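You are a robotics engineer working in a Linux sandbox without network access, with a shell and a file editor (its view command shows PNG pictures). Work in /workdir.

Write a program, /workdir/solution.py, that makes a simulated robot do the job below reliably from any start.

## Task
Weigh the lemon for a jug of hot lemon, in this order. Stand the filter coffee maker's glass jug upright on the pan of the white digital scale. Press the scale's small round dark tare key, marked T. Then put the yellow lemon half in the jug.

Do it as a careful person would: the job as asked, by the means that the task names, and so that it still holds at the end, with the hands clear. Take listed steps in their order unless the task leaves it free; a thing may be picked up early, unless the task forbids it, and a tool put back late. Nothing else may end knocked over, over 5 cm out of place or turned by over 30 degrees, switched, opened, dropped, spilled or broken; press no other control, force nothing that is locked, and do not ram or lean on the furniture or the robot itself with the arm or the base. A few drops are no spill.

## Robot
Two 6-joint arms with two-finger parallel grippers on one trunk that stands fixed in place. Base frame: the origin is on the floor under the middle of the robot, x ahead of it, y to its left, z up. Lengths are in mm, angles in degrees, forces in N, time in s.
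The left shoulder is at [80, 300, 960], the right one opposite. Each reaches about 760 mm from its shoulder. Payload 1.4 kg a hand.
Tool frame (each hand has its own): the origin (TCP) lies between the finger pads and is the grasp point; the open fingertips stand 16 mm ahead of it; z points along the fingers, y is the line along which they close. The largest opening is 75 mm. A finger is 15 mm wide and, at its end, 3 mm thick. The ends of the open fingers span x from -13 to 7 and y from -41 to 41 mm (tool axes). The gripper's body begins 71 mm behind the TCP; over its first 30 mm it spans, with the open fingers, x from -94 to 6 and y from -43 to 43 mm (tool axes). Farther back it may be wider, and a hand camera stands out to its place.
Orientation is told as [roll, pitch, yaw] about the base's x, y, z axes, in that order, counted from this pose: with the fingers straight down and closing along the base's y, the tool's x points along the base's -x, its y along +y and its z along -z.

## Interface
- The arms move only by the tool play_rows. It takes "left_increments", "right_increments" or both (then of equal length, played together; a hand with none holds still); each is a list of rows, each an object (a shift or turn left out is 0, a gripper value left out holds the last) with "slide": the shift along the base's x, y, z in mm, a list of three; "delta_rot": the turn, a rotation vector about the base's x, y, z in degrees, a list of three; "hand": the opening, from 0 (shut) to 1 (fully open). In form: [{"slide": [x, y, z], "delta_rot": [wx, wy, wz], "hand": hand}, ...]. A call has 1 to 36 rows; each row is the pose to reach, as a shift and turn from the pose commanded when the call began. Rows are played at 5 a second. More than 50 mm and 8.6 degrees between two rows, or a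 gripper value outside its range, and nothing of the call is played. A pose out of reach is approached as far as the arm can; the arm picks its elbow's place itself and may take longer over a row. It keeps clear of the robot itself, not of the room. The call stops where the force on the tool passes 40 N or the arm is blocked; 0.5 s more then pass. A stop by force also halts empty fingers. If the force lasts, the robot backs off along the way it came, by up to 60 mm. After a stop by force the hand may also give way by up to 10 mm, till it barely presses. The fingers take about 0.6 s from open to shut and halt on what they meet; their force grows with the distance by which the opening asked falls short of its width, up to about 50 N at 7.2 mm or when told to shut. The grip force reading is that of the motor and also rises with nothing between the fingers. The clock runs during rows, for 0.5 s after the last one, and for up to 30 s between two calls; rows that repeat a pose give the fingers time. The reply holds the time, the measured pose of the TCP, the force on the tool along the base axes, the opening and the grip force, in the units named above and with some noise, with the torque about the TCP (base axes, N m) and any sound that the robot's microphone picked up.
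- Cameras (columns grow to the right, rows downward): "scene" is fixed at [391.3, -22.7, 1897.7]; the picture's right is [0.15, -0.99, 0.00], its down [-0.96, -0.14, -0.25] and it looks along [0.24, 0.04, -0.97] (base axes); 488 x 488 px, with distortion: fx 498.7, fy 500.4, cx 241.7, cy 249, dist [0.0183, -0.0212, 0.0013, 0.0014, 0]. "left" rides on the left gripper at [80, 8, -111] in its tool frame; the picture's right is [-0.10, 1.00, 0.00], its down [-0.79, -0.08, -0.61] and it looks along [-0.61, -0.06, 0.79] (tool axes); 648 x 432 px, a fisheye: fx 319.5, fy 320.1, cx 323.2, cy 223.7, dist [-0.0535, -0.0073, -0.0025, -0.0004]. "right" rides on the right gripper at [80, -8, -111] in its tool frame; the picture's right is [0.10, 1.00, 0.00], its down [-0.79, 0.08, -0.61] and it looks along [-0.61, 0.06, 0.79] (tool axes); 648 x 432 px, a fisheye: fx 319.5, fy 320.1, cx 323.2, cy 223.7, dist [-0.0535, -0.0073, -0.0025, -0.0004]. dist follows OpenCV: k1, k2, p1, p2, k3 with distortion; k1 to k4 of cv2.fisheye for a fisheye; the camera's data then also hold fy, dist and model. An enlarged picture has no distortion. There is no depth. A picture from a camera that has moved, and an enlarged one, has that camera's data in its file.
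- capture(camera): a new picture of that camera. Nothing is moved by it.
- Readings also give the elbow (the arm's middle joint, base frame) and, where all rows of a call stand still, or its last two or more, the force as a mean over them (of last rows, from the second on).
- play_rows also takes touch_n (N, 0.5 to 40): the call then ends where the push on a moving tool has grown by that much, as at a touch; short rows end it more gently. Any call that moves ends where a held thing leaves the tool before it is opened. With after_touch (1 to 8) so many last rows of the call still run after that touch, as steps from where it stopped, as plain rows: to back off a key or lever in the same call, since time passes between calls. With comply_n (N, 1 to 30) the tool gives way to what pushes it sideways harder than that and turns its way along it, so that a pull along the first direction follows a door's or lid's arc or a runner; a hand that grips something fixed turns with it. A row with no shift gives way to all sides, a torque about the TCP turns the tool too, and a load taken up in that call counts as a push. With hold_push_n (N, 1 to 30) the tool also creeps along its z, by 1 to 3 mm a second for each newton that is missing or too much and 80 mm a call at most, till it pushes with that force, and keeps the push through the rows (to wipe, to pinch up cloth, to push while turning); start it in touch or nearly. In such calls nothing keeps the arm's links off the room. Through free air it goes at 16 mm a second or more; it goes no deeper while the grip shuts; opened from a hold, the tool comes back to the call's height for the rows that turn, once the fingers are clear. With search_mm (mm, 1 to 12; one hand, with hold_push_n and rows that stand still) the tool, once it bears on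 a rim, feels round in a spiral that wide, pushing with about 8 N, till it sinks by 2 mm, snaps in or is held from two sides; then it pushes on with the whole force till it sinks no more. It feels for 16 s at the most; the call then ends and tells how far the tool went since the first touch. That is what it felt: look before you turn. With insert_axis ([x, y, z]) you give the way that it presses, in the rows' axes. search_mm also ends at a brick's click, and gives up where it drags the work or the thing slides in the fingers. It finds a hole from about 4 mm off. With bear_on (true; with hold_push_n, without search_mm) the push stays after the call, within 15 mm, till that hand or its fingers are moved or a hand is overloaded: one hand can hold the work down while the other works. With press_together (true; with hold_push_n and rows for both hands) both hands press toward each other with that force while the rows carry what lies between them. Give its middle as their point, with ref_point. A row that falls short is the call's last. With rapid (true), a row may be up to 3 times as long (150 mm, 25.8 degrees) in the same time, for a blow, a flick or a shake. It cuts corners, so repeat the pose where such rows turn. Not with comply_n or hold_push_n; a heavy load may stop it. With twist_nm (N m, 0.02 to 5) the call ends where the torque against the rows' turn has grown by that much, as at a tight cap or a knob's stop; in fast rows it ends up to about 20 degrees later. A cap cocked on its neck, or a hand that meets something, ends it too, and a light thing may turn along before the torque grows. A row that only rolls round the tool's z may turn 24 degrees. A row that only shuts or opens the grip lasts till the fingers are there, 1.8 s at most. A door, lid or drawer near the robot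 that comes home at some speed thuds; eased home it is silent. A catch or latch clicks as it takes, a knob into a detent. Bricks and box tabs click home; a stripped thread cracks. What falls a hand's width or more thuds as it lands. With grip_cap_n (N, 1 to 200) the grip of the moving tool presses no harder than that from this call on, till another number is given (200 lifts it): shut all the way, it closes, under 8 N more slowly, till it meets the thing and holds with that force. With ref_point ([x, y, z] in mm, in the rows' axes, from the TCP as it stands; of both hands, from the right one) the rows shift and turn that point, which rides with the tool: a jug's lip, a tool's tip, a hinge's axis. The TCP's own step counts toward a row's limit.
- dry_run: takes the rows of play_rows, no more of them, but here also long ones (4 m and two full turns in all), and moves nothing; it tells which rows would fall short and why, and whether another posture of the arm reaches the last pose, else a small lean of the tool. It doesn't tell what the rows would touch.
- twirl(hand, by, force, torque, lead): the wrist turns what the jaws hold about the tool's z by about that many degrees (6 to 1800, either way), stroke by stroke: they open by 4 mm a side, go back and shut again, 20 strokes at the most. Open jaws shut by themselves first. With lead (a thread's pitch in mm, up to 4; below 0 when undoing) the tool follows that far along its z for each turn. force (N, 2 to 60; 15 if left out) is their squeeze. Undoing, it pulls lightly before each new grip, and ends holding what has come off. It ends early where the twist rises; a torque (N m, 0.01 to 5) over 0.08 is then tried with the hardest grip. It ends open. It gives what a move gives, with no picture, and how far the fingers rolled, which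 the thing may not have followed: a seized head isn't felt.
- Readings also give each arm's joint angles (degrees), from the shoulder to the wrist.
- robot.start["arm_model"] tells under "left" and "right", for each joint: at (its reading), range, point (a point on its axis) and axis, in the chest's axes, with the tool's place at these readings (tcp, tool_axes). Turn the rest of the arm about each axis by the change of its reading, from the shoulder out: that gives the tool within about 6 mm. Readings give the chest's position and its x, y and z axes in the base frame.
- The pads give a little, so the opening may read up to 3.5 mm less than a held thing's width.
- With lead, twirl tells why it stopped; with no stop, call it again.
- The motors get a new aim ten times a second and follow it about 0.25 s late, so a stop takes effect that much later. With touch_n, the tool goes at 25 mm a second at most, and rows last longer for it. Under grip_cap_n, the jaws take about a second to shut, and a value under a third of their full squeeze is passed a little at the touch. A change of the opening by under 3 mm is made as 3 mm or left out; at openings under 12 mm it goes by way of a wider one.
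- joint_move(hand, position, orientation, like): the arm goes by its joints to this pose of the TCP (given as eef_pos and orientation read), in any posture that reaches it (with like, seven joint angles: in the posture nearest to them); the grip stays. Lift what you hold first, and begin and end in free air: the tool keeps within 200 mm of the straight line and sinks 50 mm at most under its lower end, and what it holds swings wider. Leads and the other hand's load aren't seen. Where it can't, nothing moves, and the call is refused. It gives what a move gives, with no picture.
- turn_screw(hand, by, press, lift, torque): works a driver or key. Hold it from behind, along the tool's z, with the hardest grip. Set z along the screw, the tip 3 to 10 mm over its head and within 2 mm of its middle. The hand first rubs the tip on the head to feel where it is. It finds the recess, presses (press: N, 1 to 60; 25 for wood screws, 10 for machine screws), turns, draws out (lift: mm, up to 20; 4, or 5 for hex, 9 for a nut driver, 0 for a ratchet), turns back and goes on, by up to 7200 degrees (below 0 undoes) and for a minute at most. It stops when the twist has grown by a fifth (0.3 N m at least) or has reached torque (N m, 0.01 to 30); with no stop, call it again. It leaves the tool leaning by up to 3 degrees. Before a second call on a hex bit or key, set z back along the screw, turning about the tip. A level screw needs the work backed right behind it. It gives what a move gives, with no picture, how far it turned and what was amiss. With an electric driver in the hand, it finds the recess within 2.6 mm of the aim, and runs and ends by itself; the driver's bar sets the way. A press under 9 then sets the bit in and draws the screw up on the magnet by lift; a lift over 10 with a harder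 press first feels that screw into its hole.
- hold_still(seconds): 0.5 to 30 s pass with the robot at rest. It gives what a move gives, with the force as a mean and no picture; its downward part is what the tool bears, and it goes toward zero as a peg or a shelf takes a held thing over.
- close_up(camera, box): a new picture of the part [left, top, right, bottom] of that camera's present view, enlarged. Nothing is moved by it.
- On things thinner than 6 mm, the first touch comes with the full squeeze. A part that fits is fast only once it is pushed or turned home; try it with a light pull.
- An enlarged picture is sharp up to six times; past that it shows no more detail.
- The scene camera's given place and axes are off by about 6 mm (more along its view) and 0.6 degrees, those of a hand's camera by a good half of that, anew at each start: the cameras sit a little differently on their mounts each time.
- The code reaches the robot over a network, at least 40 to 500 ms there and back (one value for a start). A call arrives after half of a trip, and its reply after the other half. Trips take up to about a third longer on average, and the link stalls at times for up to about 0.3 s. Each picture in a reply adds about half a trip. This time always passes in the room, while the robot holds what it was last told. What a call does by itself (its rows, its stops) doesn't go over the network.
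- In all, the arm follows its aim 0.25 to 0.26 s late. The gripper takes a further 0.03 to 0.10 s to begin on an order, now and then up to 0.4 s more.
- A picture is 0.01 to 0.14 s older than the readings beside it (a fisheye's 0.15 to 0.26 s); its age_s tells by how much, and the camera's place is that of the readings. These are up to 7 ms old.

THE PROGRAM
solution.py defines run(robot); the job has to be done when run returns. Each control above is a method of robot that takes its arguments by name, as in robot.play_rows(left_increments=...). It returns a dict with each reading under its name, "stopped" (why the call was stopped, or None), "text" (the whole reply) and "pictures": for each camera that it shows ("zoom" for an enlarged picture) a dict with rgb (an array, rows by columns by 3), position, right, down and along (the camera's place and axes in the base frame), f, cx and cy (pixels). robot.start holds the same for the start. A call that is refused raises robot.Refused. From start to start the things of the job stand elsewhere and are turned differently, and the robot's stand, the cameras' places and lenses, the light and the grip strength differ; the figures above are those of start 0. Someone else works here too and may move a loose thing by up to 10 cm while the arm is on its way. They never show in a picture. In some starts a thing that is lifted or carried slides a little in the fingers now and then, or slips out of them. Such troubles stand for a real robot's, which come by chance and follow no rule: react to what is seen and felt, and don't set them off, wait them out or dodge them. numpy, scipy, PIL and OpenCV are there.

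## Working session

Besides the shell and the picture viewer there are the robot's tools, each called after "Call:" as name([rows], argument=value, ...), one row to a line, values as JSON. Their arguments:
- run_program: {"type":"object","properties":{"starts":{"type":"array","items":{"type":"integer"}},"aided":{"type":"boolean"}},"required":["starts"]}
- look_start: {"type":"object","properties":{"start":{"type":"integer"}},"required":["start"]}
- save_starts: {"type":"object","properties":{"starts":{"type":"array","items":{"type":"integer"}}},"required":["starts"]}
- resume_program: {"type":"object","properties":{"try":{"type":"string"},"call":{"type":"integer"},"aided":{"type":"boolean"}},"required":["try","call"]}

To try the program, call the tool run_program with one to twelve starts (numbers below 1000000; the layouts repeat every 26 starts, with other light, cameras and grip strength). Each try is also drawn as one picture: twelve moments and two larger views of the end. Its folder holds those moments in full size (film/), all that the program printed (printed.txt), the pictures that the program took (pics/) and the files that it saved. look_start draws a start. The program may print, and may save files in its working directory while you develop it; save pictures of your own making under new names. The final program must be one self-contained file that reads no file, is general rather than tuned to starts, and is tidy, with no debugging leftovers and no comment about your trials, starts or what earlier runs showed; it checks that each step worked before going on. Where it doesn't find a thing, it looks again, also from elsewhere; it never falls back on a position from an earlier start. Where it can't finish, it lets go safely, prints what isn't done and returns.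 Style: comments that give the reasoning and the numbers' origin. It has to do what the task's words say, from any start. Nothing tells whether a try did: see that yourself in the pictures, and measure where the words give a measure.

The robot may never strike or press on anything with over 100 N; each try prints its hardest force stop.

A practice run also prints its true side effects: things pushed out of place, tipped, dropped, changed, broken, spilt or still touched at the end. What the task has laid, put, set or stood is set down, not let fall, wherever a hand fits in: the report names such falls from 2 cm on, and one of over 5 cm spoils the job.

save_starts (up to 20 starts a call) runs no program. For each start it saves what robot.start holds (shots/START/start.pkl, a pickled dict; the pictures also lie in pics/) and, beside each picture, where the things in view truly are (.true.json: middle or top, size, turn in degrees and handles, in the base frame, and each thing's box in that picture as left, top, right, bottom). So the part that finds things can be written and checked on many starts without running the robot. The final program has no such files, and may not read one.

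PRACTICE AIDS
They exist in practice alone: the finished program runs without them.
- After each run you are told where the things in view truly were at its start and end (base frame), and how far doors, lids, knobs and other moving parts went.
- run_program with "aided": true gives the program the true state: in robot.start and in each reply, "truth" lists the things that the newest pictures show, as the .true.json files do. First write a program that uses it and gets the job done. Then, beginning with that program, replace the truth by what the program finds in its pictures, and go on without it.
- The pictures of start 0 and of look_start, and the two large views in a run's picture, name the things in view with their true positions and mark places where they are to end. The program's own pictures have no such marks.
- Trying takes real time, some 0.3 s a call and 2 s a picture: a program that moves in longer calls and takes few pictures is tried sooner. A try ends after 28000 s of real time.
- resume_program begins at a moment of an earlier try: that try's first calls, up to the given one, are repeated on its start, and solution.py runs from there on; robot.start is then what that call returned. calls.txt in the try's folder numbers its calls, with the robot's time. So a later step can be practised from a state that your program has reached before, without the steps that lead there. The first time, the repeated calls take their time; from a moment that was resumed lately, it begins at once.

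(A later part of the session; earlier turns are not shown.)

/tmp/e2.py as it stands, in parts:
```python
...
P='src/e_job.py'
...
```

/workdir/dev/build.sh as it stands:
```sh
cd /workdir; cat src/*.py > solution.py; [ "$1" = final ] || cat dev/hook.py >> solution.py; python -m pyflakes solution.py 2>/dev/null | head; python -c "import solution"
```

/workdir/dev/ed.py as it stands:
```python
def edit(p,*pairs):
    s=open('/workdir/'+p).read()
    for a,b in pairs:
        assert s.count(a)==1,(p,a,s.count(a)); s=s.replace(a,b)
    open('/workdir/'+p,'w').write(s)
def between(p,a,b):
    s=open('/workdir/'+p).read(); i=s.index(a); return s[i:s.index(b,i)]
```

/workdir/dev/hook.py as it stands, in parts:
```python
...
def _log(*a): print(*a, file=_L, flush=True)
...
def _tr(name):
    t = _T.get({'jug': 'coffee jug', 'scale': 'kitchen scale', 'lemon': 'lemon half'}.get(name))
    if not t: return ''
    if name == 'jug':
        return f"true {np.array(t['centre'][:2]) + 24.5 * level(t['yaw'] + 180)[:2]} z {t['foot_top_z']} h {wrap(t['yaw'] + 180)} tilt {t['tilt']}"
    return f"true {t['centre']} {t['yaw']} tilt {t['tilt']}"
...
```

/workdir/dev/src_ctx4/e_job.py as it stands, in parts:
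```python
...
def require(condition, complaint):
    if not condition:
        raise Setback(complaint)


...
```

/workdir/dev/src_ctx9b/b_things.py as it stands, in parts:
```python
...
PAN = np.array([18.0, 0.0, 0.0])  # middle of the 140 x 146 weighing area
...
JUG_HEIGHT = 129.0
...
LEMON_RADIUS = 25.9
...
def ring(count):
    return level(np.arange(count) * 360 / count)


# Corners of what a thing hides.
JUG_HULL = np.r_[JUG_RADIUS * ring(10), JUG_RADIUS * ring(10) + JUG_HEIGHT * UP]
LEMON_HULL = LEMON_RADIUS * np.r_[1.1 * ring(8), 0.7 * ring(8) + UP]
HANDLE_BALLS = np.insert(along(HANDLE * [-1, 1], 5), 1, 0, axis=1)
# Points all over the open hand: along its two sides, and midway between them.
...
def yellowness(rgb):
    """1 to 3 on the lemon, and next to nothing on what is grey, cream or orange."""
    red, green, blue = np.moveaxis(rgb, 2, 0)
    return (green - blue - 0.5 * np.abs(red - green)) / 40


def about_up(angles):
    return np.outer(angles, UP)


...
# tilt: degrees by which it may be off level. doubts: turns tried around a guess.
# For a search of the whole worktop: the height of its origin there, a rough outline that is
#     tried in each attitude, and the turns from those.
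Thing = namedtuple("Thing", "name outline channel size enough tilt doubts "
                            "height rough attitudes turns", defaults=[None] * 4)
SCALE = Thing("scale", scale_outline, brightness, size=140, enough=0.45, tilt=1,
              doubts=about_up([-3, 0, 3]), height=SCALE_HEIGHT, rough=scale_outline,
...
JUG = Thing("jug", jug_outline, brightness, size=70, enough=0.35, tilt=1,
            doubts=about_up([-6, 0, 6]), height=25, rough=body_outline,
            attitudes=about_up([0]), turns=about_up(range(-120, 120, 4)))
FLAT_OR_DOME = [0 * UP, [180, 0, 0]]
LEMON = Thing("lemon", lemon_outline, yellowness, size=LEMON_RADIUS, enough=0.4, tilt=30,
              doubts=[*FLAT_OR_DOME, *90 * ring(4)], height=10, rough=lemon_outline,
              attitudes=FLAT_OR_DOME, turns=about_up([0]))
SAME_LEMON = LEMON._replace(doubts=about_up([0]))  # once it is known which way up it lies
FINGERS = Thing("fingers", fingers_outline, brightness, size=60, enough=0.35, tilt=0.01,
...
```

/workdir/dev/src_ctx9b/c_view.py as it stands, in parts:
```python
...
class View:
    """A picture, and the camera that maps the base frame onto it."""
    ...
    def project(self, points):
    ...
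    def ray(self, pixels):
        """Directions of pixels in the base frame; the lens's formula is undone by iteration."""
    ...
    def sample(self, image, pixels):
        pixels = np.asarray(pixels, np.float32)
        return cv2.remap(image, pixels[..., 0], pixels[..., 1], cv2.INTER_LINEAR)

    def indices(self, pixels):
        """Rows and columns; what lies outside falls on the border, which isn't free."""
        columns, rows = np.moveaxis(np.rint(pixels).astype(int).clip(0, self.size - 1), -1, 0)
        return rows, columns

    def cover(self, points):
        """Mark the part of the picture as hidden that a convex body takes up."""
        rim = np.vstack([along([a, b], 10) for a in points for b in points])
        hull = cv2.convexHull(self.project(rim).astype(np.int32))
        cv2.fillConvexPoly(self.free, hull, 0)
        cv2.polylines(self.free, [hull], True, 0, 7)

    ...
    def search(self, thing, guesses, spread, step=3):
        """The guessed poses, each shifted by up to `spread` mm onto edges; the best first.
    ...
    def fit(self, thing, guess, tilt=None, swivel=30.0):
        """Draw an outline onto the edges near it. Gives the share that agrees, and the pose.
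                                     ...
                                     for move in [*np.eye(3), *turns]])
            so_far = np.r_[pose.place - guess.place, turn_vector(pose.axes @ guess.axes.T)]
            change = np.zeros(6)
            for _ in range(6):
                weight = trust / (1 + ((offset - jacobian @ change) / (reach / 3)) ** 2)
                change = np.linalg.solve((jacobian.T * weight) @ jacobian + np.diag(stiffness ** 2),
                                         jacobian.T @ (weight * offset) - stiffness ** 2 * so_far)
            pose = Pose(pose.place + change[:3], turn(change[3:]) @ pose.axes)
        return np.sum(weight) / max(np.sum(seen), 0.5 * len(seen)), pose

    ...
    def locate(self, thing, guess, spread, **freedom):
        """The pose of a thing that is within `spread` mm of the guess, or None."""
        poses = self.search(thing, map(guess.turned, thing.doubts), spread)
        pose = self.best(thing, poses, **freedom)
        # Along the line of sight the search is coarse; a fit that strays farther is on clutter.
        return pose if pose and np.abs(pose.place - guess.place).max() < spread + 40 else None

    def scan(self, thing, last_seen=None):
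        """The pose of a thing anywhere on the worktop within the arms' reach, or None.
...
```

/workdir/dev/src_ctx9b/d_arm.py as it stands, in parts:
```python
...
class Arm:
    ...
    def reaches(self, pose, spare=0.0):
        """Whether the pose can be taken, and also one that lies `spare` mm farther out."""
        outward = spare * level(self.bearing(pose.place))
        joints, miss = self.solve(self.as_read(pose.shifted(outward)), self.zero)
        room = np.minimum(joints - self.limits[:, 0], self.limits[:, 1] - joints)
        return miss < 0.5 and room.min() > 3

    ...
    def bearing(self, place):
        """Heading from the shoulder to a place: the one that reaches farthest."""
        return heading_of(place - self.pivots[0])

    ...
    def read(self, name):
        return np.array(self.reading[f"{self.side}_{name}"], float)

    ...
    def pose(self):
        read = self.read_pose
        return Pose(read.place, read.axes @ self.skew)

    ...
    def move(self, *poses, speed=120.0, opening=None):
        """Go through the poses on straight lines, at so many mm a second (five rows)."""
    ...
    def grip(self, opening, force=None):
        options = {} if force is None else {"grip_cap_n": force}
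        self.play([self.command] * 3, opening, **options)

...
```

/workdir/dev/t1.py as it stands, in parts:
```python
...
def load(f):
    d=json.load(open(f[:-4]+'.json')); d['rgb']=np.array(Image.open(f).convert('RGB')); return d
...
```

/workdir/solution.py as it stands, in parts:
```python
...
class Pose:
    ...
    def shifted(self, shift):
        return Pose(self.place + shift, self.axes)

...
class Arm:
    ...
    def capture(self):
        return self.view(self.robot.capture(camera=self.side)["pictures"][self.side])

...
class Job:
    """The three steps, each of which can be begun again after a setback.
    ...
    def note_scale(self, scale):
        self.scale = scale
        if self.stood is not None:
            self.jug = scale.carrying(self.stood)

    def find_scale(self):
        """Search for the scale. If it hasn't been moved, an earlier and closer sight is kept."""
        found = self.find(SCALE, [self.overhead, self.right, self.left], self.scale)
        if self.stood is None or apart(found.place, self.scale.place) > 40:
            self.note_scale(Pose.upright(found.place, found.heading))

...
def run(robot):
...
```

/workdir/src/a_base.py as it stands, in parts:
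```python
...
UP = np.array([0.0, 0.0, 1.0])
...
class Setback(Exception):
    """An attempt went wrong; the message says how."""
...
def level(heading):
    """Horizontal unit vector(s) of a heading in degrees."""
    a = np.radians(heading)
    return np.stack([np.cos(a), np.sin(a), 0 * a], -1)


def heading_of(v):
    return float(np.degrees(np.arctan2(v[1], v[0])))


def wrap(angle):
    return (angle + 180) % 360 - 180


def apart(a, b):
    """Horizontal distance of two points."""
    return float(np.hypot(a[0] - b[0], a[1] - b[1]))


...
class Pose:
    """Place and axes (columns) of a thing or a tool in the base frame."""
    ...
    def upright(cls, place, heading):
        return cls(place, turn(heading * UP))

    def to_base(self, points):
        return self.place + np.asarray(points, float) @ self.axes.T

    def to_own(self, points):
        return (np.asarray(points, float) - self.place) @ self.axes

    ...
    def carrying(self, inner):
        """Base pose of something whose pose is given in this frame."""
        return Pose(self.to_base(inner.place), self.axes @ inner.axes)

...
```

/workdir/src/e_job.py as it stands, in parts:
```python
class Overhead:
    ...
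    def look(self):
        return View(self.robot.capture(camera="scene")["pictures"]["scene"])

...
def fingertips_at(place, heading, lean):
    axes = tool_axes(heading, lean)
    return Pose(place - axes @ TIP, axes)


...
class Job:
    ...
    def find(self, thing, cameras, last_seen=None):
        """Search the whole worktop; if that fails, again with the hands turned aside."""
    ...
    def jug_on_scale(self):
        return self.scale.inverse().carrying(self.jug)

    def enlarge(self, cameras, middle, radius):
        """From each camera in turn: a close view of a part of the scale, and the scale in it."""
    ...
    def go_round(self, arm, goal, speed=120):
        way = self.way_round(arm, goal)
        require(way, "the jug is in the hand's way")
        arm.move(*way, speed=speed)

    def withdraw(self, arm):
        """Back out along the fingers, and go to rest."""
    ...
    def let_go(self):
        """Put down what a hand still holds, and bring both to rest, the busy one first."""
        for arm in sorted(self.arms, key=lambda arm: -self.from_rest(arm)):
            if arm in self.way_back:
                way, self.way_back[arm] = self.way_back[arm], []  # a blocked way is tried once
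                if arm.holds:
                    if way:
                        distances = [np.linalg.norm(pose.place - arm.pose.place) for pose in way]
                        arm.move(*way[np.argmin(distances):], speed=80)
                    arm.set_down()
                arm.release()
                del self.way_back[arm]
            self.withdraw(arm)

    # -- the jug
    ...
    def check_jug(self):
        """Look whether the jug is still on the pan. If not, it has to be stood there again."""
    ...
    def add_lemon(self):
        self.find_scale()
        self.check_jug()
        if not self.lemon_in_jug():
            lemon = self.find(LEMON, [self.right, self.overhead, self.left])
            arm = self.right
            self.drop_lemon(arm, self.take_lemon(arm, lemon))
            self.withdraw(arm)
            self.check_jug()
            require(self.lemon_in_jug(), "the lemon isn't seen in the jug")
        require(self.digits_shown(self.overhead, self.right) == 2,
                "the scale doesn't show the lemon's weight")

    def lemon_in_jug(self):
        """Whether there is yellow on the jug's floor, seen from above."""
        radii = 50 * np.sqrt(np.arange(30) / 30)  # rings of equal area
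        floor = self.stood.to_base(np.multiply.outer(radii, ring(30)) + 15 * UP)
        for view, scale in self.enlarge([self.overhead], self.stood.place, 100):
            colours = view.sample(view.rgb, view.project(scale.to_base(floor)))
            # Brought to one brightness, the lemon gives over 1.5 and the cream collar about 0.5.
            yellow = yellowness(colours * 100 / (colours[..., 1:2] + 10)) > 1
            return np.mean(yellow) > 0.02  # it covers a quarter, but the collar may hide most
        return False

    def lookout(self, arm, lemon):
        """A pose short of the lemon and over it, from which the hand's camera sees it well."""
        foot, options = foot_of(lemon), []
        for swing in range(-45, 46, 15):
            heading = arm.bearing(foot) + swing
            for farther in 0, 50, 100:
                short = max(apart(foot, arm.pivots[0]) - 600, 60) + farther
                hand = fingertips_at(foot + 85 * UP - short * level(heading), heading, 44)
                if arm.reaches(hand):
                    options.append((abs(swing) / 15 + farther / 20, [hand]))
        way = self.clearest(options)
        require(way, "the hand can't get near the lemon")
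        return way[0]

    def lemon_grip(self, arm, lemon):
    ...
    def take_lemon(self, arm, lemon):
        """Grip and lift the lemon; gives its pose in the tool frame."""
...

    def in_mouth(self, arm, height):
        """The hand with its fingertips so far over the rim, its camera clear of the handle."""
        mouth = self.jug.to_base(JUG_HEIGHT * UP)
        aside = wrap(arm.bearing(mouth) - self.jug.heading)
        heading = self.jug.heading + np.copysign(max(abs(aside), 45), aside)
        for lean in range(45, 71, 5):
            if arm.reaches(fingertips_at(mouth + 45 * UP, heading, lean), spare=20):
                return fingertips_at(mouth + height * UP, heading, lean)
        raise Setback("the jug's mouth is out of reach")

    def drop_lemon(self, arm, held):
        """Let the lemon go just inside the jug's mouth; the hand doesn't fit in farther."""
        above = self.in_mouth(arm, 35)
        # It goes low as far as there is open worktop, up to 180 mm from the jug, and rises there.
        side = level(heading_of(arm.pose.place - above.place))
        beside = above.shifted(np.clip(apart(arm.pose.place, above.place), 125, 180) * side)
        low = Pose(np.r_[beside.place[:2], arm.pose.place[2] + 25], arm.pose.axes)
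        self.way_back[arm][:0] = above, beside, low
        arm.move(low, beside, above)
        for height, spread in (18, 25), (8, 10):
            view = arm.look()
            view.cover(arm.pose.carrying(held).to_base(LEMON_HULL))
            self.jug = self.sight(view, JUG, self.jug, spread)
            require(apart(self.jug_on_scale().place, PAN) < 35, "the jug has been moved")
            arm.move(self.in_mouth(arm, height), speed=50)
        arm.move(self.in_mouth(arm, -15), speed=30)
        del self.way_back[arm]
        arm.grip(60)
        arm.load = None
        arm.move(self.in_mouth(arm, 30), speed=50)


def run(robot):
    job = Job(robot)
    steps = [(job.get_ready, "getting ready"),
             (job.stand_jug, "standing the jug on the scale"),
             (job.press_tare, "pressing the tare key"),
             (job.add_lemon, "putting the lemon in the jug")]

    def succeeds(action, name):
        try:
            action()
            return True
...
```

View /workdir/dev/a.png

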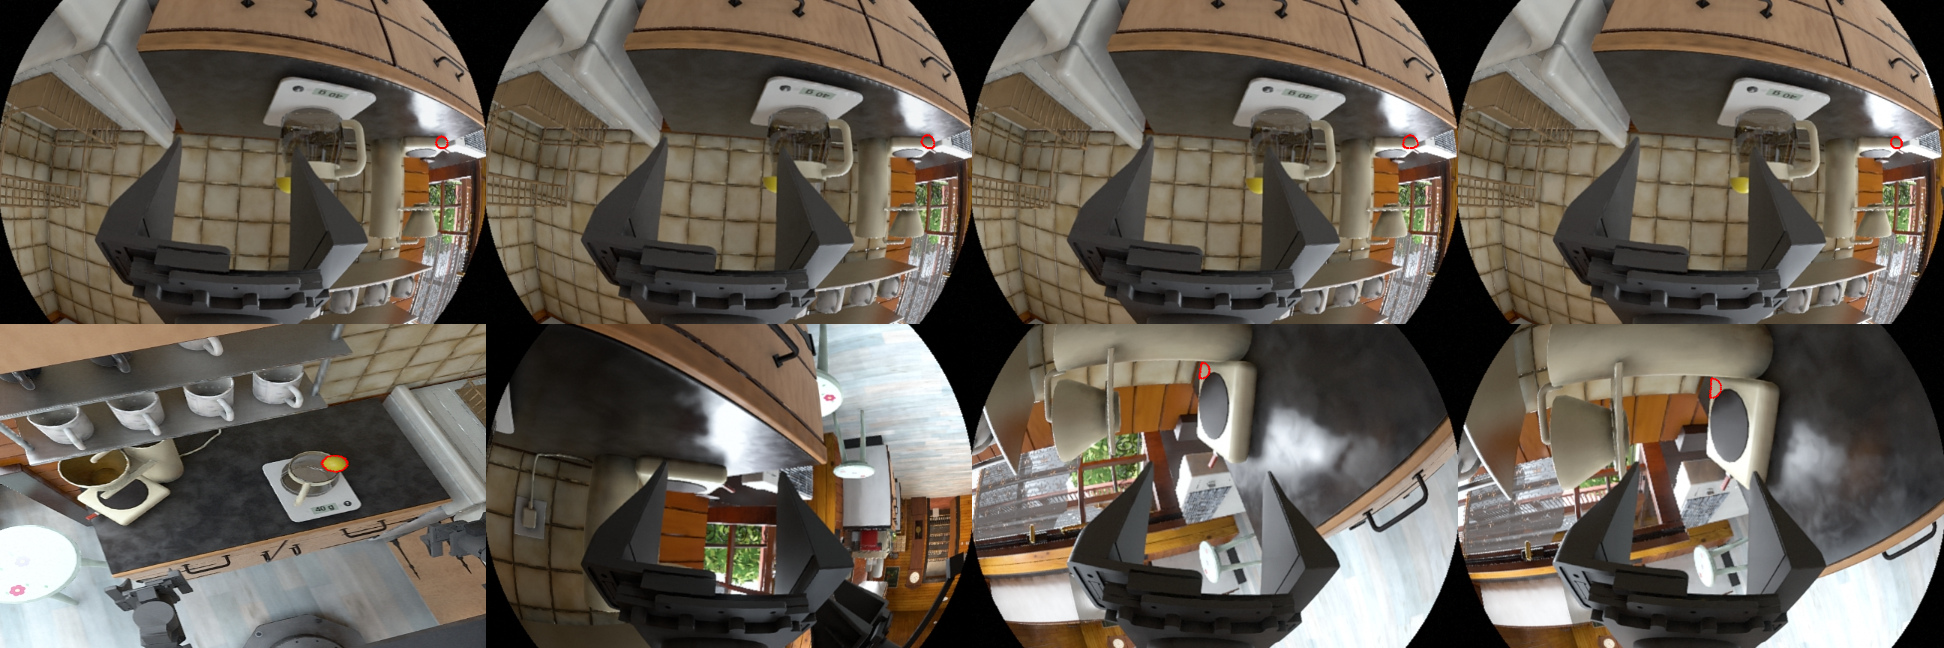

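```bash
cd /workdir; ls runs/*/log.pkl | cut -d/ -f2 | cut -d_ -f1 | uniq -c | tr '\n' ' '; cat > dev/t2.py <<'X'
exec(open('/workdir/dev/p.py').read())
import glob
out=[]
for f in sorted(glob.glob('/workdir/runs/0[2-4]*/log.pkl')):
    try: st,views,mv=pickle.load(open(f,'rb'))
    except Exception as e: continue
    for i,w in enumerate(views):
        if not isinstance(w,dict) or w['thing']!='lemon' or w['pose'] is None or w['share']<0.4: continue
        v=View(w['pic']); v.camera=Pose(*w['cam']); p=Pose(*w['pose'])
        pts=p.to_base(np.multiply.outer([4,8,12],ring(12))+10*UP)
        px=v.project(pts); c=v.sample(v.rgb,px)
        y=yellowness(c*100/(c[...,1:2]+10))
        free=np.unpackbits(w['free'])[:v.free.size].reshape(v.free.shape)[v.indices(px)]
        t=w['truth'].get('lemon half')
        out.append((f.split('/')[3],i,w['share'],np.median(y),np.mean(y>1),free.mean(),c[...,1].mean(), apart(t['centre'],p.place) if t else -1))
pickle.dump(out,open('/workdir/dev/lem.pkl','wb'))
print(len(out))
for o in sorted(out,key=lambda o:o[3])[:40]: print(o[0],o[1],*['%.2f'%x for x in o[2:]])
print(np.percentile([o[3] for o in out],[1,5,25,50,75,95]))
X
time python3 dev/t2.py
```

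```text
      1 005       1 006       3 007       1 008      12 010       1 011       1 012       4 013       2 014       1 015       1 016       5 017       1 018       1 020      11 021       3 022       1 023       8 024       3 027       4 028       3 029       9 031       4 036       2 037       6 042       4 043 352
042_start3 12 0.76 1.16 0.97 0.72 37.80 1.67
042_start3 7 0.85 1.18 0.92 0.78 43.01 3.19
042_start3 27 0.83 1.21 1.00 0.69 40.62 1.97
022_start3 7 0.74 1.22 1.00 0.83 46.74 1.67
042_start3 22 0.85 1.22 1.00 0.69 43.96 2.27
042_start3 17 0.87 1.24 1.00 0.78 42.85 3.10
042_start3 67 0.89 1.26 0.94 0.86 48.62 1.33
022_start18 15 0.62 1.29 0.61 1.00 115.13 6.56
022_start18 14 0.73 1.30 0.69 1.00 124.76 5.39
020_start18 44 0.79 1.32 0.64 1.00 119.87 3.96
042_start25 7 0.88 1.34 0.97 0.81 43.07 2.91
022_start18 9 0.68 1.34 0.72 1.00 124.95 4.09
043_start9 47 0.86 1.35 1.00 0.94 48.66 3.49
022_start18 6 0.77 1.35 0.67 1.00 122.38 3.85
022_start18 12 0.61 1.35 0.64 1.00 123.00 5.62
042_start18 7 0.77 1.35 1.00 0.92 46.44 5.12
036_start220 41 0.44 1.36 1.00 1.00 47.41 1.51
020_start18 45 0.78 1.38 0.72 1.00 137.99 4.43
042_start29 7 0.81 1.39 0.97 0.81 55.79 2.77
022_start18 17 0.57 1.39 0.97 0.94 56.37 5.91
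022_start3 6 0.82 1.39 0.94 1.00 94.51 3.48
042_start25 22 0.81 1.39 0.97 0.92 49.72 3.55
022_start19 5 0.61 1.40 0.72 1.00 98.75 8.74
023_start3 40 0.81 1.40 0.83 1.00 140.04 8.74
042_start25 69 0.90 1.40 0.89 1.00 153.58 15.16
042_start3 66 0.89 1.41 0.89 1.00 93.62 4.21
022_start18 11 0.77 1.41 0.69 1.00 133.41 4.12
022_start18 8 0.83 1.41 0.75 1.00 128.12 4.26
022_start3 8 0.86 1.41 0.94 1.00 88.19 2.22
042_start10 7 0.88 1.41 0.94 0.83 53.90 7.20
042_start3 26 0.88 1.41 0.92 1.00 103.59 4.42
042_start3 11 0.92 1.42 0.94 1.00 105.73 4.33
042_start25 17 0.87 1.42 0.97 0.83 54.21 3.81
022_start19 12 0.41 1.42 0.78 1.00 92.36 6.12
042_start25 72 0.90 1.42 0.94 0.94 57.50 5.73
024_start25 43 0.75 1.42 0.72 1.00 153.88 4.95
042_start25 12 0.83 1.42 0.97 0.92 54.44 2.63
023_start3 49 0.86 1.42 0.78 1.00 139.82 1.92
022_start19 11 0.71 1.43 0.69 1.00 108.03 4.99
042_start3 6 0.90 1.43 0.92 1.00 113.46 4.47
[1.2 1.4 1.5 1.6 1.6 1.7]
real	0m6.095s
user	0m3.582s
sys	0m1.682s
```

```bash
cd /workdir; nproc; cat > dev/t3.py <<'X'
exec(open('/workdir/dev/p.py').read())
import json,glob
from PIL import Image
from multiprocessing import Pool
def load(f):
    d=json.load(open(f[:-4]+'.json')); d['rgb']=np.array(Image.open(f).convert('RGB')); return d
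def col(v,p):
    c=v.sample(v.rgb,v.project(p.to_base(np.multiply.outer([4,8,12],ring(12))+10*UP)))
    y=yellowness(c*100/(c[...,1:2]+10)); return np.median(y),np.mean(y>1)
def one(d):
    cv2.setNumThreads(1); res=[]
    for side in 'left','right','scene':
        fs=sorted(glob.glob(d+f'/pics/*_{side}.png'))
        f=fs[min(2,len(fs)-1)] if side!='scene' else fs[1]
        v=View(load(f))
        for k in range(2):
            p=v.scan(LEMON)
            if not p: break
            res.append((d.split('/')[-1],side,k,p.place,v.fit(LEMON,p)[0],*col(v,p)))
            v.cover(p.to_base(1.3*LEMON_HULL)); v.maps={}
    return res
ds=[d for n in ('032','033','034','038','048') for d in sorted(glob.glob(f'/workdir/runs/{n}_*'))]
with Pool(4) as P: R=sum(P.map(one,ds),[])
pickle.dump(R,open('/workdir/dev/lem2.pkl','wb'))
T=[r for r in R if r[5]>1.0]; F=[r for r in R if r[5]<=1.0]
print(len(T),len(F))
for r in sorted(T,key=lambda r:r[5])[:15]+[None]+sorted(F,key=lambda r:-r[5])[:15]: print(r and (*r[:4],*['%.2f'%x for x in r[4:]]))
X
time OMP_NUM_THREADS=1 timeout 560 python3 dev/t3.py
```

```text
2multiprocessing.pool.RemoteTraceback: 
"""
Traceback (most recent call last):
  File "/workdir/dev/t3.py", line 14, in one
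    f=fs[min(2,len(fs)-1)] if side!='scene' else fs[1]
      ~~^^^^^^^^^^^^^^^^^^
IndexError: list index out of range
"""

The above exception was the direct cause of the following exception:

Traceback (most recent call last):
  File "/workdir/dev/t3.py", line 23, in <module>
    with Pool(4) as P: R=sum(P.map(one,ds),[])
                             ~~~~~^^^^^^^^
IndexError: list index out of range

real	0m20.994s
user	0m37.059s
sys	0m3.405s
```

```bash
cd /workdir; for n in 032 033 034 038 048; do for d in runs/${n}_*; do echo -n "$(ls $d/pics 2>/dev/null | wc -l) "; done; echo; done; sed -i "s/^        f=fs\[min/        if len(fs)<2: continue\n        f=fs[min/; s/Pool(4)/Pool(2)/" dev/t3.py; time OMP_NUM_THREADS=1 timeout 560 python3 dev/t3.py
```

```text
0 0 0 0 0 0 0 0 0 0 0 0 
0 0 0 0 0 0 0 0 0 0 0 0 
0 0 0 0 0 0 0 0 0 0 0 0 
0 0 0 0 0 0 0 0 0 0 0 0 
90 110 112 96 92 94 94 94 94 112 212 110 
30 31
('048_start7804', 'left', 0, array([ 703.4, -223. ,  780.6]), '0.85', '1.25', '1.00')
('048_start7810', 'left', 0, array([ 732.1, -366.9,  809.3]), '0.90', '1.25', '1.00')
('048_start7809', 'left', 0, array([ 728.4, -462. ,  814.7]), '0.97', '1.30', '1.00')
('048_start7803', 'left', 0, array([ 788.3, -556.5,  789.7]), '0.84', '1.33', '1.00')
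('048_start7800', 'left', 0, array([ 744.2, -337.4,  796.9]), '0.91', '1.35', '1.00')
('048_start7805', 'left', 0, array([ 798. , -542.4,  748.4]), '0.91', '1.50', '1.00')
('048_start7805', 'right', 0, array([ 675.4, -368.3,  788.7]), '0.90', '1.51', '0.97')
('048_start7810', 'right', 0, array([ 713.4, -336.3,  811.5]), '0.93', '1.58', '0.97')
('048_start7803', 'right', 0, array([ 711.2, -409.6,  789.9]), '0.87', '1.59', '0.94')
('048_start7811', 'right', 0, array([ 632.6, -367.4,  788.4]), '0.91', '1.59', '0.94')
('048_start7802', 'scene', 0, array([ 657.5, -386.4,  768.3]), '0.89', '1.60', '1.00')
('048_start7804', 'scene', 0, array([ 711.9, -203.7,  773.9]), '0.94', '1.60', '1.00')
('048_start7811', 'scene', 0, array([ 625.7, -355.6,  780. ]), '0.90', '1.60', '0.94')
('048_start7802', 'right', 0, array([ 646.7, -393.8,  795.7]), '0.90', '1.60', '0.97')
('048_start7806', 'right', 0, array([ 608. , -256.9,  810.4]), '0.90', '1.61', '0.97')
None
('048_start7802', 'left', 1, array([1005.7, -538.5,  823.1]), '0.47', '0.65', '0.00')
('048_start7809', 'right', 1, array([729., 355., 875.]), '0.63', '0.51', '0.00')
('048_start7806', 'left', 1, array([557.8,  48.6, 788.7]), '0.57', '0.42', '0.00')
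('048_start7811', 'scene', 1, array([704. , 307.6, 749.8]), '0.47', '0.39', '0.00')
('048_start7802', 'left', 0, array([ 849.4, -512.2,  831.5]), '0.52', '0.38', '0.00')
('048_start7803', 'scene', 1, array([692. , 318.1, 886.5]), '0.51', '0.38', '0.00')
('048_start7810', 'scene', 1, array([781.3, 187.5, 719.8]), '0.53', '0.36', '0.00')
('048_start7806', 'left', 0, array([952.6, 328.5, 709.4]), '0.67', '0.33', '0.00')
('048_start7803', 'left', 1, array([818. , 278.2, 820.7]), '0.55', '0.32', '0.00')
('048_start7807', 'left', 0, array([771.1, 203.1, 793.8]), '0.57', '0.31', '0.00')
('048_start7801', 'left', 0, array([813.7, 277.9, 822.6]), '0.53', '0.30', '0.00')
('048_start7800', 'left', 1, array([846.3, 271.2, 825.2]), '0.58', '0.29', '0.00')
('048_start7807', 'left', 1, array([1107.9,  102.6,  740.9]), '0.48', '0.29', '0.00')
('048_start7807', 'right', 1, array([659.6, 185.5, 788.5]), '0.51', '0.29', '0.00')
('048_start7811', 'left', 0, array([844.2, 168.8, 809.8]), '0.48', '0.29', '0.00')
real	0m27.566s
user	0m36.880s
sys	0m2.724s
```

```bash
cd /workdir; cat dev/ed.py; cat dev/pre.py; cat dev/sum.py
```

```text
def edit(p,*pairs):
    s=open('/workdir/'+p).read()
    for a,b in pairs:
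        assert s.count(a)==1,(p,a,s.count(a)); s=s.replace(a,b)
    open('/workdir/'+p,'w').write(s)
def between(p,a,b):
    s=open('/workdir/'+p).read(); i=s.index(a); return s[i:s.index(b,i)]

# ==== dev prelude: drag the lemon to a place given in the scale's frame; shove the jug
_gr = Job.get_ready
def _key(s): return tuple(_R.start['left_eef_pos']) + tuple(_R.start['right_eef_pos'])
def gr(s):
    _gr(s); tgt = _TARGETS.get(_key(s)); a = s.right
    if tgt is None: return
    s.find_scale(); s.jug = Pose.upright([800, 256, 828], 0)
    for _ in range(5):
        try:
            v = a.look(); sc = s.sight(v, SCALE, s.scale, 50); lemon = s.find(LEMON, [a, s.overhead])
            rel = s.scale.to_own(lemon.place); goal = sc.to_base([*tgt, -18])
            _log('PRE', sc.to_own(lemon.place), tgt)
            if apart(lemon.place, goal) < 9: break
            lemon = lemon.shifted((COUNTER - foot_of(lemon)[2]) * UP)
            a.move(s.lookout(a, lemon)); lemon = s.sight(a.look(), LEMON, lemon, 50)
            def plan(arm, foot):
                g = np.r_[goal[:2], foot[2]]
                for lean in range(60, 86, 5):
                    for h in (-10, 0, 5):
                        axes = tool_axes(arm.bearing(g) + h, lean) @ turn(90 * UP)
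                        if axes[1, 0] > 0: axes = axes @ turn(180 * UP)
                        under = axes @ (UNDER_FINGER * [1, -np.sign(axes[2, 1]), 1]); w = [Pose(p - under, axes) for p in (foot, g)]
                        if all(arm.reaches(p, 10) for p in w): return [w[0].shifted(50 * UP - 50 * level(0)), *w]
                raise Setback('prelude reach')
            s.plan_drag = plan
            try: _dl(s, a, lemon)
            finally: del s.plan_drag
        except Setback: pass
        s.withdraw(a)
    s.jug = None; _log('PRE END')
Job.get_ready = gr
def _shove(s, shift, heading):
    a = s.right; d = level(heading); c = s.jug.place + 30 * UP
    h = a.bearing(c) + 20
    at = lambda k: fingertips_at(c + k * d, h, 40)
    a.move(at(-110).shifted(30 * UP), opening=0); a.move(at(-110), at(-64 + shift), speed=40); a.move(at(-110).shifted(30 * UP))
    a.move(REST['right'], opening=FULL_OPENING); a.go_by_joints(REST['right']); a.level_look(heading_too=True); _log('SHOVED', _tr('jug'))
def _after(name, when):
    f = getattr(Job, name)
    def g(s, *p, **k):
        r = f(s, *p, **k); w = _SHOVES.get(_key(s))
        if w and w[0] == when:
            del _SHOVES[_key(s)]; s.withdraw(s.right); _shove(s, *w[1:])
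        return r
    setattr(Job, name, g)
_after('stand_jug', 'stood'); _after('press_tare', 'tared'); _after('drop_lemon', 'dropped')
import sys,glob,re,pickle,numpy as np
for d in sorted(glob.glob(f'/workdir/runs/{sys.argv[1]}_*'),key=lambda x:int(x.split('start')[1])):
    L=open(d+'/log.txt').read().split('\n'); o=[]
    sh={}
    for l in L:
        m=re.match(r'  see #(\d+) v(\d+) (\w+) ([\d.]+)',l)
        if m: sh.setdefault(m[3],[]).append(float(m[4]))
        if l.startswith('SETBACK') or l.startswith('RAKE') or 'heard' in l or 'NONE' in l: o.append(re.sub(r'\s+',' ',l.replace('heard: ','').replace('SETBACK','!'))[:70].strip())
        m=re.match(r'(\w) grip #(\d+).*\] h \S+ (\S+) F.* g (\S+) (\S+)',l)
        if m and m[3]=='0' and not(9.5<float(m[5])<12 and float(m[4])<20): o.append(f'{m[1]}g#{m[2]}:{m[4]}')
    print(d.split('start')[1],{k:min(v) for k,v in sh.items()},' | '.join(o))
```

```bash
cd /workdir; cat > dev/e1.py <<'X'
exec(open('/workdir/dev/ed.py').read())
edit('src/b_things.py',
('''HANDLE_BALLS = np.insert''','''HANDLE_BALLS = np.insert'''),
('''# For a search of the whole worktop: the height of its origin there, a rough outline that is
#     tried in each attitude, and the turns from those.
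Thing = namedtuple("Thing", "name outline channel size enough tilt doubts "
                            "height rough attitudes turns", defaults=[None] * 4)''',
'''# For a search of the whole worktop: the height of its origin there, a rough outline that is
#     tried in each attitude, and the turns from those.
# core: points in it that have to show yellow, since so plain an outline also fits clutter.
Thing = namedtuple("Thing", "name outline channel size enough tilt doubts "
                            "height rough attitudes turns core", defaults=[None] * 5)'''),
('''              attitudes=FLAT_OR_DOME, turns=about_up([0]))
SAME''','''              attitudes=FLAT_OR_DOME, turns=about_up([0]), core=disc(12) + 10 * UP)
SAME'''),
('''# Corners of what a thing hides.''','''def disc(radius):
    """Points on 30 rings of equal area."""
    return np.multiply.outer(radius * np.sqrt(np.arange(30) / 30), ring(30))


# Corners of what a thing hides.'''))
edit('src/c_view.py',
('''    def indices(self, pixels):''','''    def yellow_share(self, points):
        """Brought to one brightness, the lemon gives over 1.2 and what is cream about 0.5."""
        colours = self.sample(self.rgb, self.project(points))
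        return np.mean(yellowness(colours * 100 / (colours[..., 1:2] + 10)) > 1)

    def indices(self, pixels):'''),
('''        return np.sum(weight) / max(np.sum(seen), 0.5 * len(seen)), pose''',
'''        if thing.core is not None and self.yellow_share(pose.to_base(thing.core)) < 0.3:
            return 0.0, pose
        return np.sum(weight) / max(np.sum(seen), 0.5 * len(seen)), pose'''))
edit('src/e_job.py',
(between('src/e_job.py','        if not self.lemon_in_jug():\n            lemon','            self.withdraw(arm)\n            self.check_jug()'),
'''        if not self.lemon_in_jug():
            arm, on_rim = self.right, self.lemon_on_rim()
            if on_rim is None:
                lemon = self.find(LEMON, [self.right, self.overhead, self.left])
                self.drop_lemon(arm, self.take_lemon(arm, lemon))
            else:
                self.push_off_rim(arm, on_rim)
'''),
(between('src/e_job.py','    def lemon_in_jug(self):','    def lookout('),
'''    def lemon_in_jug(self):
        """Whether there is yellow on the jug's floor, seen from above."""
        for view, scale in self.enlarge([self.overhead], self.stood.place, 100):
            floor = scale.carrying(self.stood).to_base(disc(50) + 15 * UP)
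            # The lemon covers a quarter of the floor, but the collar may hide most of it.
            return view.yellow_share(floor) > 0.02 and self.lemon_on_rim() is None
        return False

    def lemon_on_rim(self):
        """The lemon's pose in the jug's frame if it has fallen onto the rim; else None.

        From above, it then shows its whole outline, an eighth larger than on the jug's floor.
        """
        middle = self.stood.to_base(JUG_HEIGHT * UP)
        for view, scale in self.enlarge([self.overhead], middle, 110):
            mouth = Pose.upright(scale.to_base(middle), scale.heading + self.stood.heading)
            lemon = view.locate(SAME_LEMON._replace(enough=0.7), mouth, 70)
            if lemon and mouth.place[2] - lemon.place[2] < JUG_HEIGHT / 2:
                # Its distance is uncertain, but it is level with the rim.
                sight = lemon.place - view.camera.place
                place = lemon.place + (mouth.place - lemon.place)[2] / sight[2] * sight
                return Pose.upright(mouth.to_own(place) + JUG_HEIGHT * UP, 0)
        return None

'''),
(between('src/e_job.py','    def in_mouth(self','    def drop_lemon('),
'''    def in_mouth(self, arm, height, off_middle=0):
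        """The hand with its fingertips so far over the rim, its camera clear of the handle."""
        mouth = self.jug.to_base(JUG_HEIGHT * UP + off_middle)
        aside = wrap(arm.bearing(mouth) - self.jug.heading)
        heading = self.jug.heading + np.copysign(max(abs(aside), 45), aside)
        for lean in range(45, 71, 5):
            if arm.reaches(fingertips_at(mouth + 45 * UP, heading, lean), spare=20):
                return fingertips_at(mouth + height * UP, heading, lean)
        raise Setback("the jug's mouth is out of reach")

    def sight_mouth(self, arm, lemon, spread):
        view = arm.look()
        view.cover(lemon.to_base(LEMON_HULL))
        self.jug = self.sight(view, JUG, self.jug, spread)
        require(apart(self.jug_on_scale().place, PAN) < 35, "the jug has been moved")

'''),
('''            view = arm.look()
            view.cover(arm.pose.carrying(held).to_base(LEMON_HULL))
            self.jug = self.sight(view, JUG, self.jug, spread)
            require(apart(self.jug_on_scale().place, PAN) < 35, "the jug has been moved")
''','''            self.sight_mouth(arm, arm.pose.carrying(held), spread)
'''),
('''        arm.move(self.in_mouth(arm, 30), speed=50)
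''','''        arm.move(self.in_mouth(arm, 30), speed=50)

    def push_off_rim(self, arm, lemon):
        """Push the lemon into the mouth with shut fingers. Its pose is in the jug's frame."""
        outside = (np.hypot(*lemon.place[:2]) + LEMON_RADIUS + 20) * level(heading_of(lemon.place))
        arm.grip(0)
        self.go_round(arm, self.in_mouth(arm, 55, outside), speed=80)
        for height, spread in (30, 25), (8, 10):
            self.sight_mouth(arm, self.jug.carrying(lemon), spread)
            arm.move(self.in_mouth(arm, height, outside), speed=50)
        arm.move(self.in_mouth(arm, 8), speed=30)
        arm.move(self.in_mouth(arm, 30), speed=50)
'''))
X
python3 dev/e1.py; cat > dev/t4.py <<'X'
exec(open('/workdir/dev/p.py').read())
import json,glob
from PIL import Image
def load(f):
    d=json.load(open(f[:-4]+'.json')); d['rgb']=np.array(Image.open(f).convert('RGB')); return d
for d in sorted(glob.glob('/workdir/runs/048_*')):
    zs=sorted(glob.glob(d+'/pics/*_zoom.png')); f=zs[-2]
    v=View(load(f)); r=v.ray(v.size/2); c=v.camera.place; mid=c+(808-c[2])/r[2]*r
    mouth=Pose.upright(mid+129*UP,0); t=time.time()
    ps=v.search(SAME_LEMON,[mouth],70); s,p=v.fit(SAME_LEMON,ps[0])
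    print(f[14:], '%.2f'%s, p.place-mouth.place, '%.0f'%p.tilt, '%.1f s'%(time.time()-t))
X
python3 dev/t4.py
```

```text
048_start7800/pics/114_zoom.png 0.53 [   4.6   -1.7 -137.9] 33 0.9 s
048_start7801/pics/150_zoom.png 0.46 [  -2.9   -3.3 -118.6] 2 0.5 s
048_start7802/pics/139_zoom.png 0.49 [  -3.8   -1.4 -110.2] 1 0.5 s
048_start7803/pics/121_zoom.png 0.60 [  -4.4    3.6 -119.2] 9 0.4 s
048_start7804/pics/115_zoom.png 0.51 [   0.6    1.6 -116.4] 1 0.5 s
048_start7805/pics/120_zoom.png 0.52 [  -1.1   -4.6 -120.3] 1 0.4 s
048_start7806/pics/120_zoom.png 0.44 [  8.3   3.7 -92.8] 30 0.4 s
048_start7807/pics/118_zoom.png 0.48 [  -5.8   -0.4 -123.4] 2 0.4 s
048_start7808/pics/118_zoom.png 0.63 [  -2.4   -0.2 -111.7] 1 0.4 s
048_start7809/pics/146_zoom.png 0.00 [ -9.3   1.2 -97.8] 3 0.6 s
048_start7810/pics/214_zoom.png 0.83 [ -3.8 -45.1   4.9] 1 0.4 s
048_start7811/pics/134_zoom.png 0.48 [   1.7   -0.8 -131.6] 26 0.4 s
```

```bash
cd /workdir; sh dev/build.sh; cat >> solution.py <<'X'

def _stub(s):
    s.find_scale(); s.jug = s.find(JUG, [s.overhead]); v = s.overhead.look()
    s.jug = s.sight(v, JUG, Pose.upright(s.scale.to_base(PAN), s.jug.heading), 30)
    s.stood = Pose.upright(PAN + [0, 3, 0], s.jug.heading - s.scale.heading); s.note_scale(s.scale); s.tare_force = 7
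Job.stand_jug = _stub
Job.press_tare = lambda s: None
X
```

```text
(no output)
```

Call:
resume_program(try="048_start7810", call=90)

```text
start 7810: the program ran to its end; ended at 267 s after 34 calls; force stops 0; side effects: none; picture: runs/050_start7810/film.png
truly, at the start (base frame, mm): coffee jug middle [740.0, 251.0, 892.0], turned -168.0 degrees; kitchen scale pan top [678.0, -156.0, 808.0], turned -90.0 degrees; kitchen scale tare button middle [574.0, -211.0, 809.0], slid to -0.0 (shut 0.0, open 2.0); lemon half middle [694.0, -329.0, 803.0], turned -130.0 degrees; kitchen scale middle [660.0, -156.0, 799.0], turned -90.0 degrees; corner cupboard second drawer middle [643.0, -250.0, 678.0], slid to 0.0 (shut 0.0, open 266.0); coffee maker switch middle [714.0, 336.0, 814.0], turned to 0.0 degrees (shut 0.0, open 50.0); corner cupboard first drawer middle [643.0, 150.0, 678.0], slid to 0.0 (shut 0.0, open 266.0); coffee filter cone middle [764.0, 256.0, 1023.0], turned -148.0 degrees; filter coffee maker middle [789.0, 216.0, 944.0], turned -148.0 degrees
truly, at the end (base frame, mm): coffee jug middle [658.0, -138.0, 872.0], turned 144.0 degrees; kitchen scale pan top [678.0, -156.0, 808.0], turned -90.0 degrees; kitchen scale tare button middle [574.0, -211.0, 809.0], slid to -0.0 (shut 0.0, open 2.0); lemon half middle [678.0, -132.0, 825.0], turned 105.0 degrees; coffee maker switch middle [714.0, 336.0, 814.0], turned to 0.0 degrees (shut 0.0, open 50.0); coffee filter cone middle [764.0, 256.0, 1023.0], turned -148.0 degrees; kitchen scale middle [660.0, -156.0, 799.0], turned -90.0 degrees; corner cupboard first drawer middle [643.0, 150.0, 678.0], slid to 0.0 (shut 0.0, open 266.0); filter coffee maker middle [789.0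, 216.0, 944.0], turned -148.0 degrees; corner cupboard second drawer middle [643.0, -250.0, 678.0], slid to 0.0 (shut 0.0, open 266.0); mug middle [783.0, 247.0, 1228.0], turned -170.0 degrees; mug middle [783.0, 132.0, 1228.0], turned -170.0 degrees
truly, parts that move: kitchen scale tare button slides from 0 (shut) to 2 (open) mm: -0 at the start, -0 to 2 on the way, -0 at the end; corner cupboard second drawer slides from 0 (shut) to 266 (open) mm: 0 at the start, 0 to 0 on the way, 0 at the end; coffee maker switch turns from 0 (shut) to 50 (open) degrees: 0 at the start, 0 to 0 on the way, 0 at the end; corner cupboard first drawer slides from 0 (shut) to 266 (open) mm: 0 at the start, 0 to 0 on the way, 0 at the end
Done: the jug stands on the tared scale, with the lemon in it.
```

```bash
cd /workdir; d=$(ls -d runs/* | tail -1); echo $d; cut -c1-170 $d/log.txt | tail -45
```

```text
runs/050_start7810
l go_by_joints #1 t196.4 [458.4 249.8 967.9] h -0 err [-1.6 -0.2 -2.1] [-0.3 -0.2 -0. ] F [-1.3 -0.4 -1.2] g 75.0 0.0
  see #2 v0 fingers 0.53 [458.6 250.9 965.9] h -179.5 tilt 114.8  
r go_by_joints #4 t199.9 [ 399.6 -299.9  969.1] h 0 err [-0.4  0.1 -0.9] [ 0.4 -0.3 -0.2] F [-2.5  0.2 -2.3] g 75.0 0.0
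  see #5 v1 fingers 0.68 [ 406.5 -303.2  970.1] h 179.4 tilt 134.7  
  see #7 v2 scale 0.73 [ 658.3 -149.5  804. ] h 0.2 tilt 0.2  
  see #8 v3 jug 0.51 [ 666.4 -140.7  825.6] h -35.6 tilt 1.4  
  see #9 v4 jug 0.52 [ 666.7 -139.5  824.8] h -35.6 tilt 1.5  
  see #10 v5 scale 0.74 [ 658.3 -149.3  803.9] h 0.3 tilt 0.4  
  see #11 v6 jug 0.55 [ 676.9 -150.7  814.7] h -36.1 tilt 0.3  
  see #11 v7 scale 0.72 [ 659.1 -155.4  816.2] h 0.3 tilt 0.8  
  see #12 v8 scale 0.83 [ 658.2 -149.1  804.6] h 0.4 tilt 0.2  
  INJUG False 13 
  see #14 v10 scale 0.82 [ 658.2 -149.2  804.5] h 0.4 tilt 0.2  
  see #15 v11 lemon 0.84 [ 669.6 -187.6  940.6] h -51.2 tilt 0.6  
r grip #16 t231.0 [ 399.4 -300.3  969.6] h -0 0 F [-0.2 -0.1 -0.7] g 0.0 0.0
r move #17 t236.7 [ 663.1 -238.  1002.8] h 9 err [ 1.4 -1.2  0.3] [-0.1 -0.  -0.1] F [-7.7 -1.2 -2.7] g 0.0 0.0
  see #18 v12 jug 0.52 [ 676.7 -152.   817.5] h -36.2 tilt 0.6  
  REL [18.4 -2.6 13.5] tilt 0.6 
r move #19 t240.4 [ 659.5 -240.6  988.8] h 9 err [-1.1  0.5 -2.5] [0.2 0.7 0. ] F [8.6 0.8 2.7] g 0.0 0.1
  see #20 v13 jug 0.59 [ 676.8 -156.6  819.9] h -36.8 tilt 0.6  
  REL [18.5 -7.2 15.9] tilt 0.6 
r move #21 t244.0 [ 657.6 -246.   967.7] h 8 err [-1.3 -0.6 -4. ] [-0.1  0.5 -0.2] F [-2.2  0.9 -0.5] g 0.0 0.1
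r move #22 t248.5 [ 670.5 -157.5  971.6] h 13 err [ 1.6 -0.5  0.8] [-0.  -0.2 -0.2] F [-6.5 -2.5 -1.8] g 0.0 0.0
r move #23 t250.8 [ 669.6 -156.5  991.7] h 13 err [ 0.7  0.5 -1.1] [ 0.2 -0.2  0. ] F [-7.7 -1.8 -2. ] g 0.0 0.1
r move #24 t253.4 [ 608.5 -169.3 1039.9] h 14 err [-1.3  1.4 -3. ] [0.1 0.4 0.2] F [6.4 1.6 1.3] g 0.0 0.1
r move #25 t257.4 [ 397.4 -299.3  970.3] h 0 err [-2.6  0.7  0.3] [0.1 0.1 0.3] F [3.1 1.1 1.4] g 75.0 0.0
r go_by_joints #26 t258.7 [ 397.6 -299.3  969.8] h 0 err [-2.4  0.7 -0.2] [0.1 0.2 0.3] F [-1.9  0.9 -1.4] g 75.0 0.1
  see #28 v14 jug 0.51 [ 675.8 -152.   817.8] h -36.3 tilt 0.8  
  see #28 v15 scale 0.70 [ 659.6 -154.7  819.1] h 0.5 tilt 0.8  
  see #29 v16 scale 0.82 [ 658.1 -149.1  804.6] h 0.3 tilt 0.1  
  see #31 v17 scale 0.83 [ 658.1 -149.   804.7] h 0.4 tilt 0.2  
  see #32 v18 lemon 0.00 [ 666.6 -119.   857.7] h -17.3 tilt 10.4  NONE
  INJUG True 32 
  see #33 v20 scale 0.82 [ 658.1 -149.   805.2] h 0.4 tilt 0.2  
  digits 34 2
```

```bash
cd /workdir; ls runs | tail -3; grep -n "def lemon_on_rim\|def push_off_rim\|def yellow_share\|def sight_mouth" src/*.py; cat > dev/rim.py <<'X'

# ==== dev prelude: lay the lemon on the rim, at a heading from the jug's axis
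def _key(): return tuple(_R.start['left_eef_pos']) + tuple(_R.start['right_eef_pos'])
_drop0, _im = Job.drop_lemon, Job.in_mouth
def drop_on_rim(s, a, held):
    if not _RIM.get(_key()): return _drop0(s, a, held)
    ang = _RIM[_key()].pop(0)
    class Stop(Exception): pass
    def im(arm, h, off=0):
        if h == -15: raise Stop
        return _im(s, arm, h, off)
    s.in_mouth = im
    try: _drop0(s, a, held)
    except Stop: pass
    finally: del s.in_mouth
    for h in 9, 5, 1.5, -1:
        _R.capture(camera='scene'); a.look(); t = _T['coffee jug']; l = np.array(_T['lemon half']['centre'])
        axis = np.array(t['centre']) + 24.5 * level(t['yaw'] + 180)
        goal = axis + 45 * level(ang); goal[2] = 950 + h
        _log('RIM', l, goal); a.move(a.pose.shifted(goal - l), speed=30)
    del s.way_back[a]
    a.grip(a.opening + 3); a.grip(60); a.load = None; a.move(a.pose.shifted(45 * UP), speed=30)
    a.look(); _log('RIM END', _tr('lemon'))
    raise Setback('injected')
Job.drop_lemon = drop_on_rim
X
cat > dev/mkrim.py <<'X'
import pickle,subprocess
def mk(T):
    subprocess.run(['sh','/workdir/dev/build.sh'])
    def key(k):
        st=pickle.load(open(f'/workdir/shots/{k}/start.pkl','rb')); return tuple(st['left_eef_pos'])+tuple(st['right_eef_pos'])
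    with open('/workdir/solution.py','a') as f:
        f.write(open('/workdir/dev/rim.py').read()); f.write(f'_RIM = {({key(k):v for k,v in T.items()})}\n')
X
python3 -c "
exec(open('dev/mkrim.py').read()); mk({3:[200],18:[-130],25:[-40],9:[90]})"; python3 -c "import solution"
```

```text
048_start7811
049_start7810
050_start7810
src/c_view.py:51:    def yellow_share(self, points):
src/e_job.py:438:    def lemon_on_rim(self):
src/e_job.py:579:    def sight_mouth(self, arm, lemon, spread):
src/e_job.py:603:    def push_off_rim(self, arm, lemon):
```

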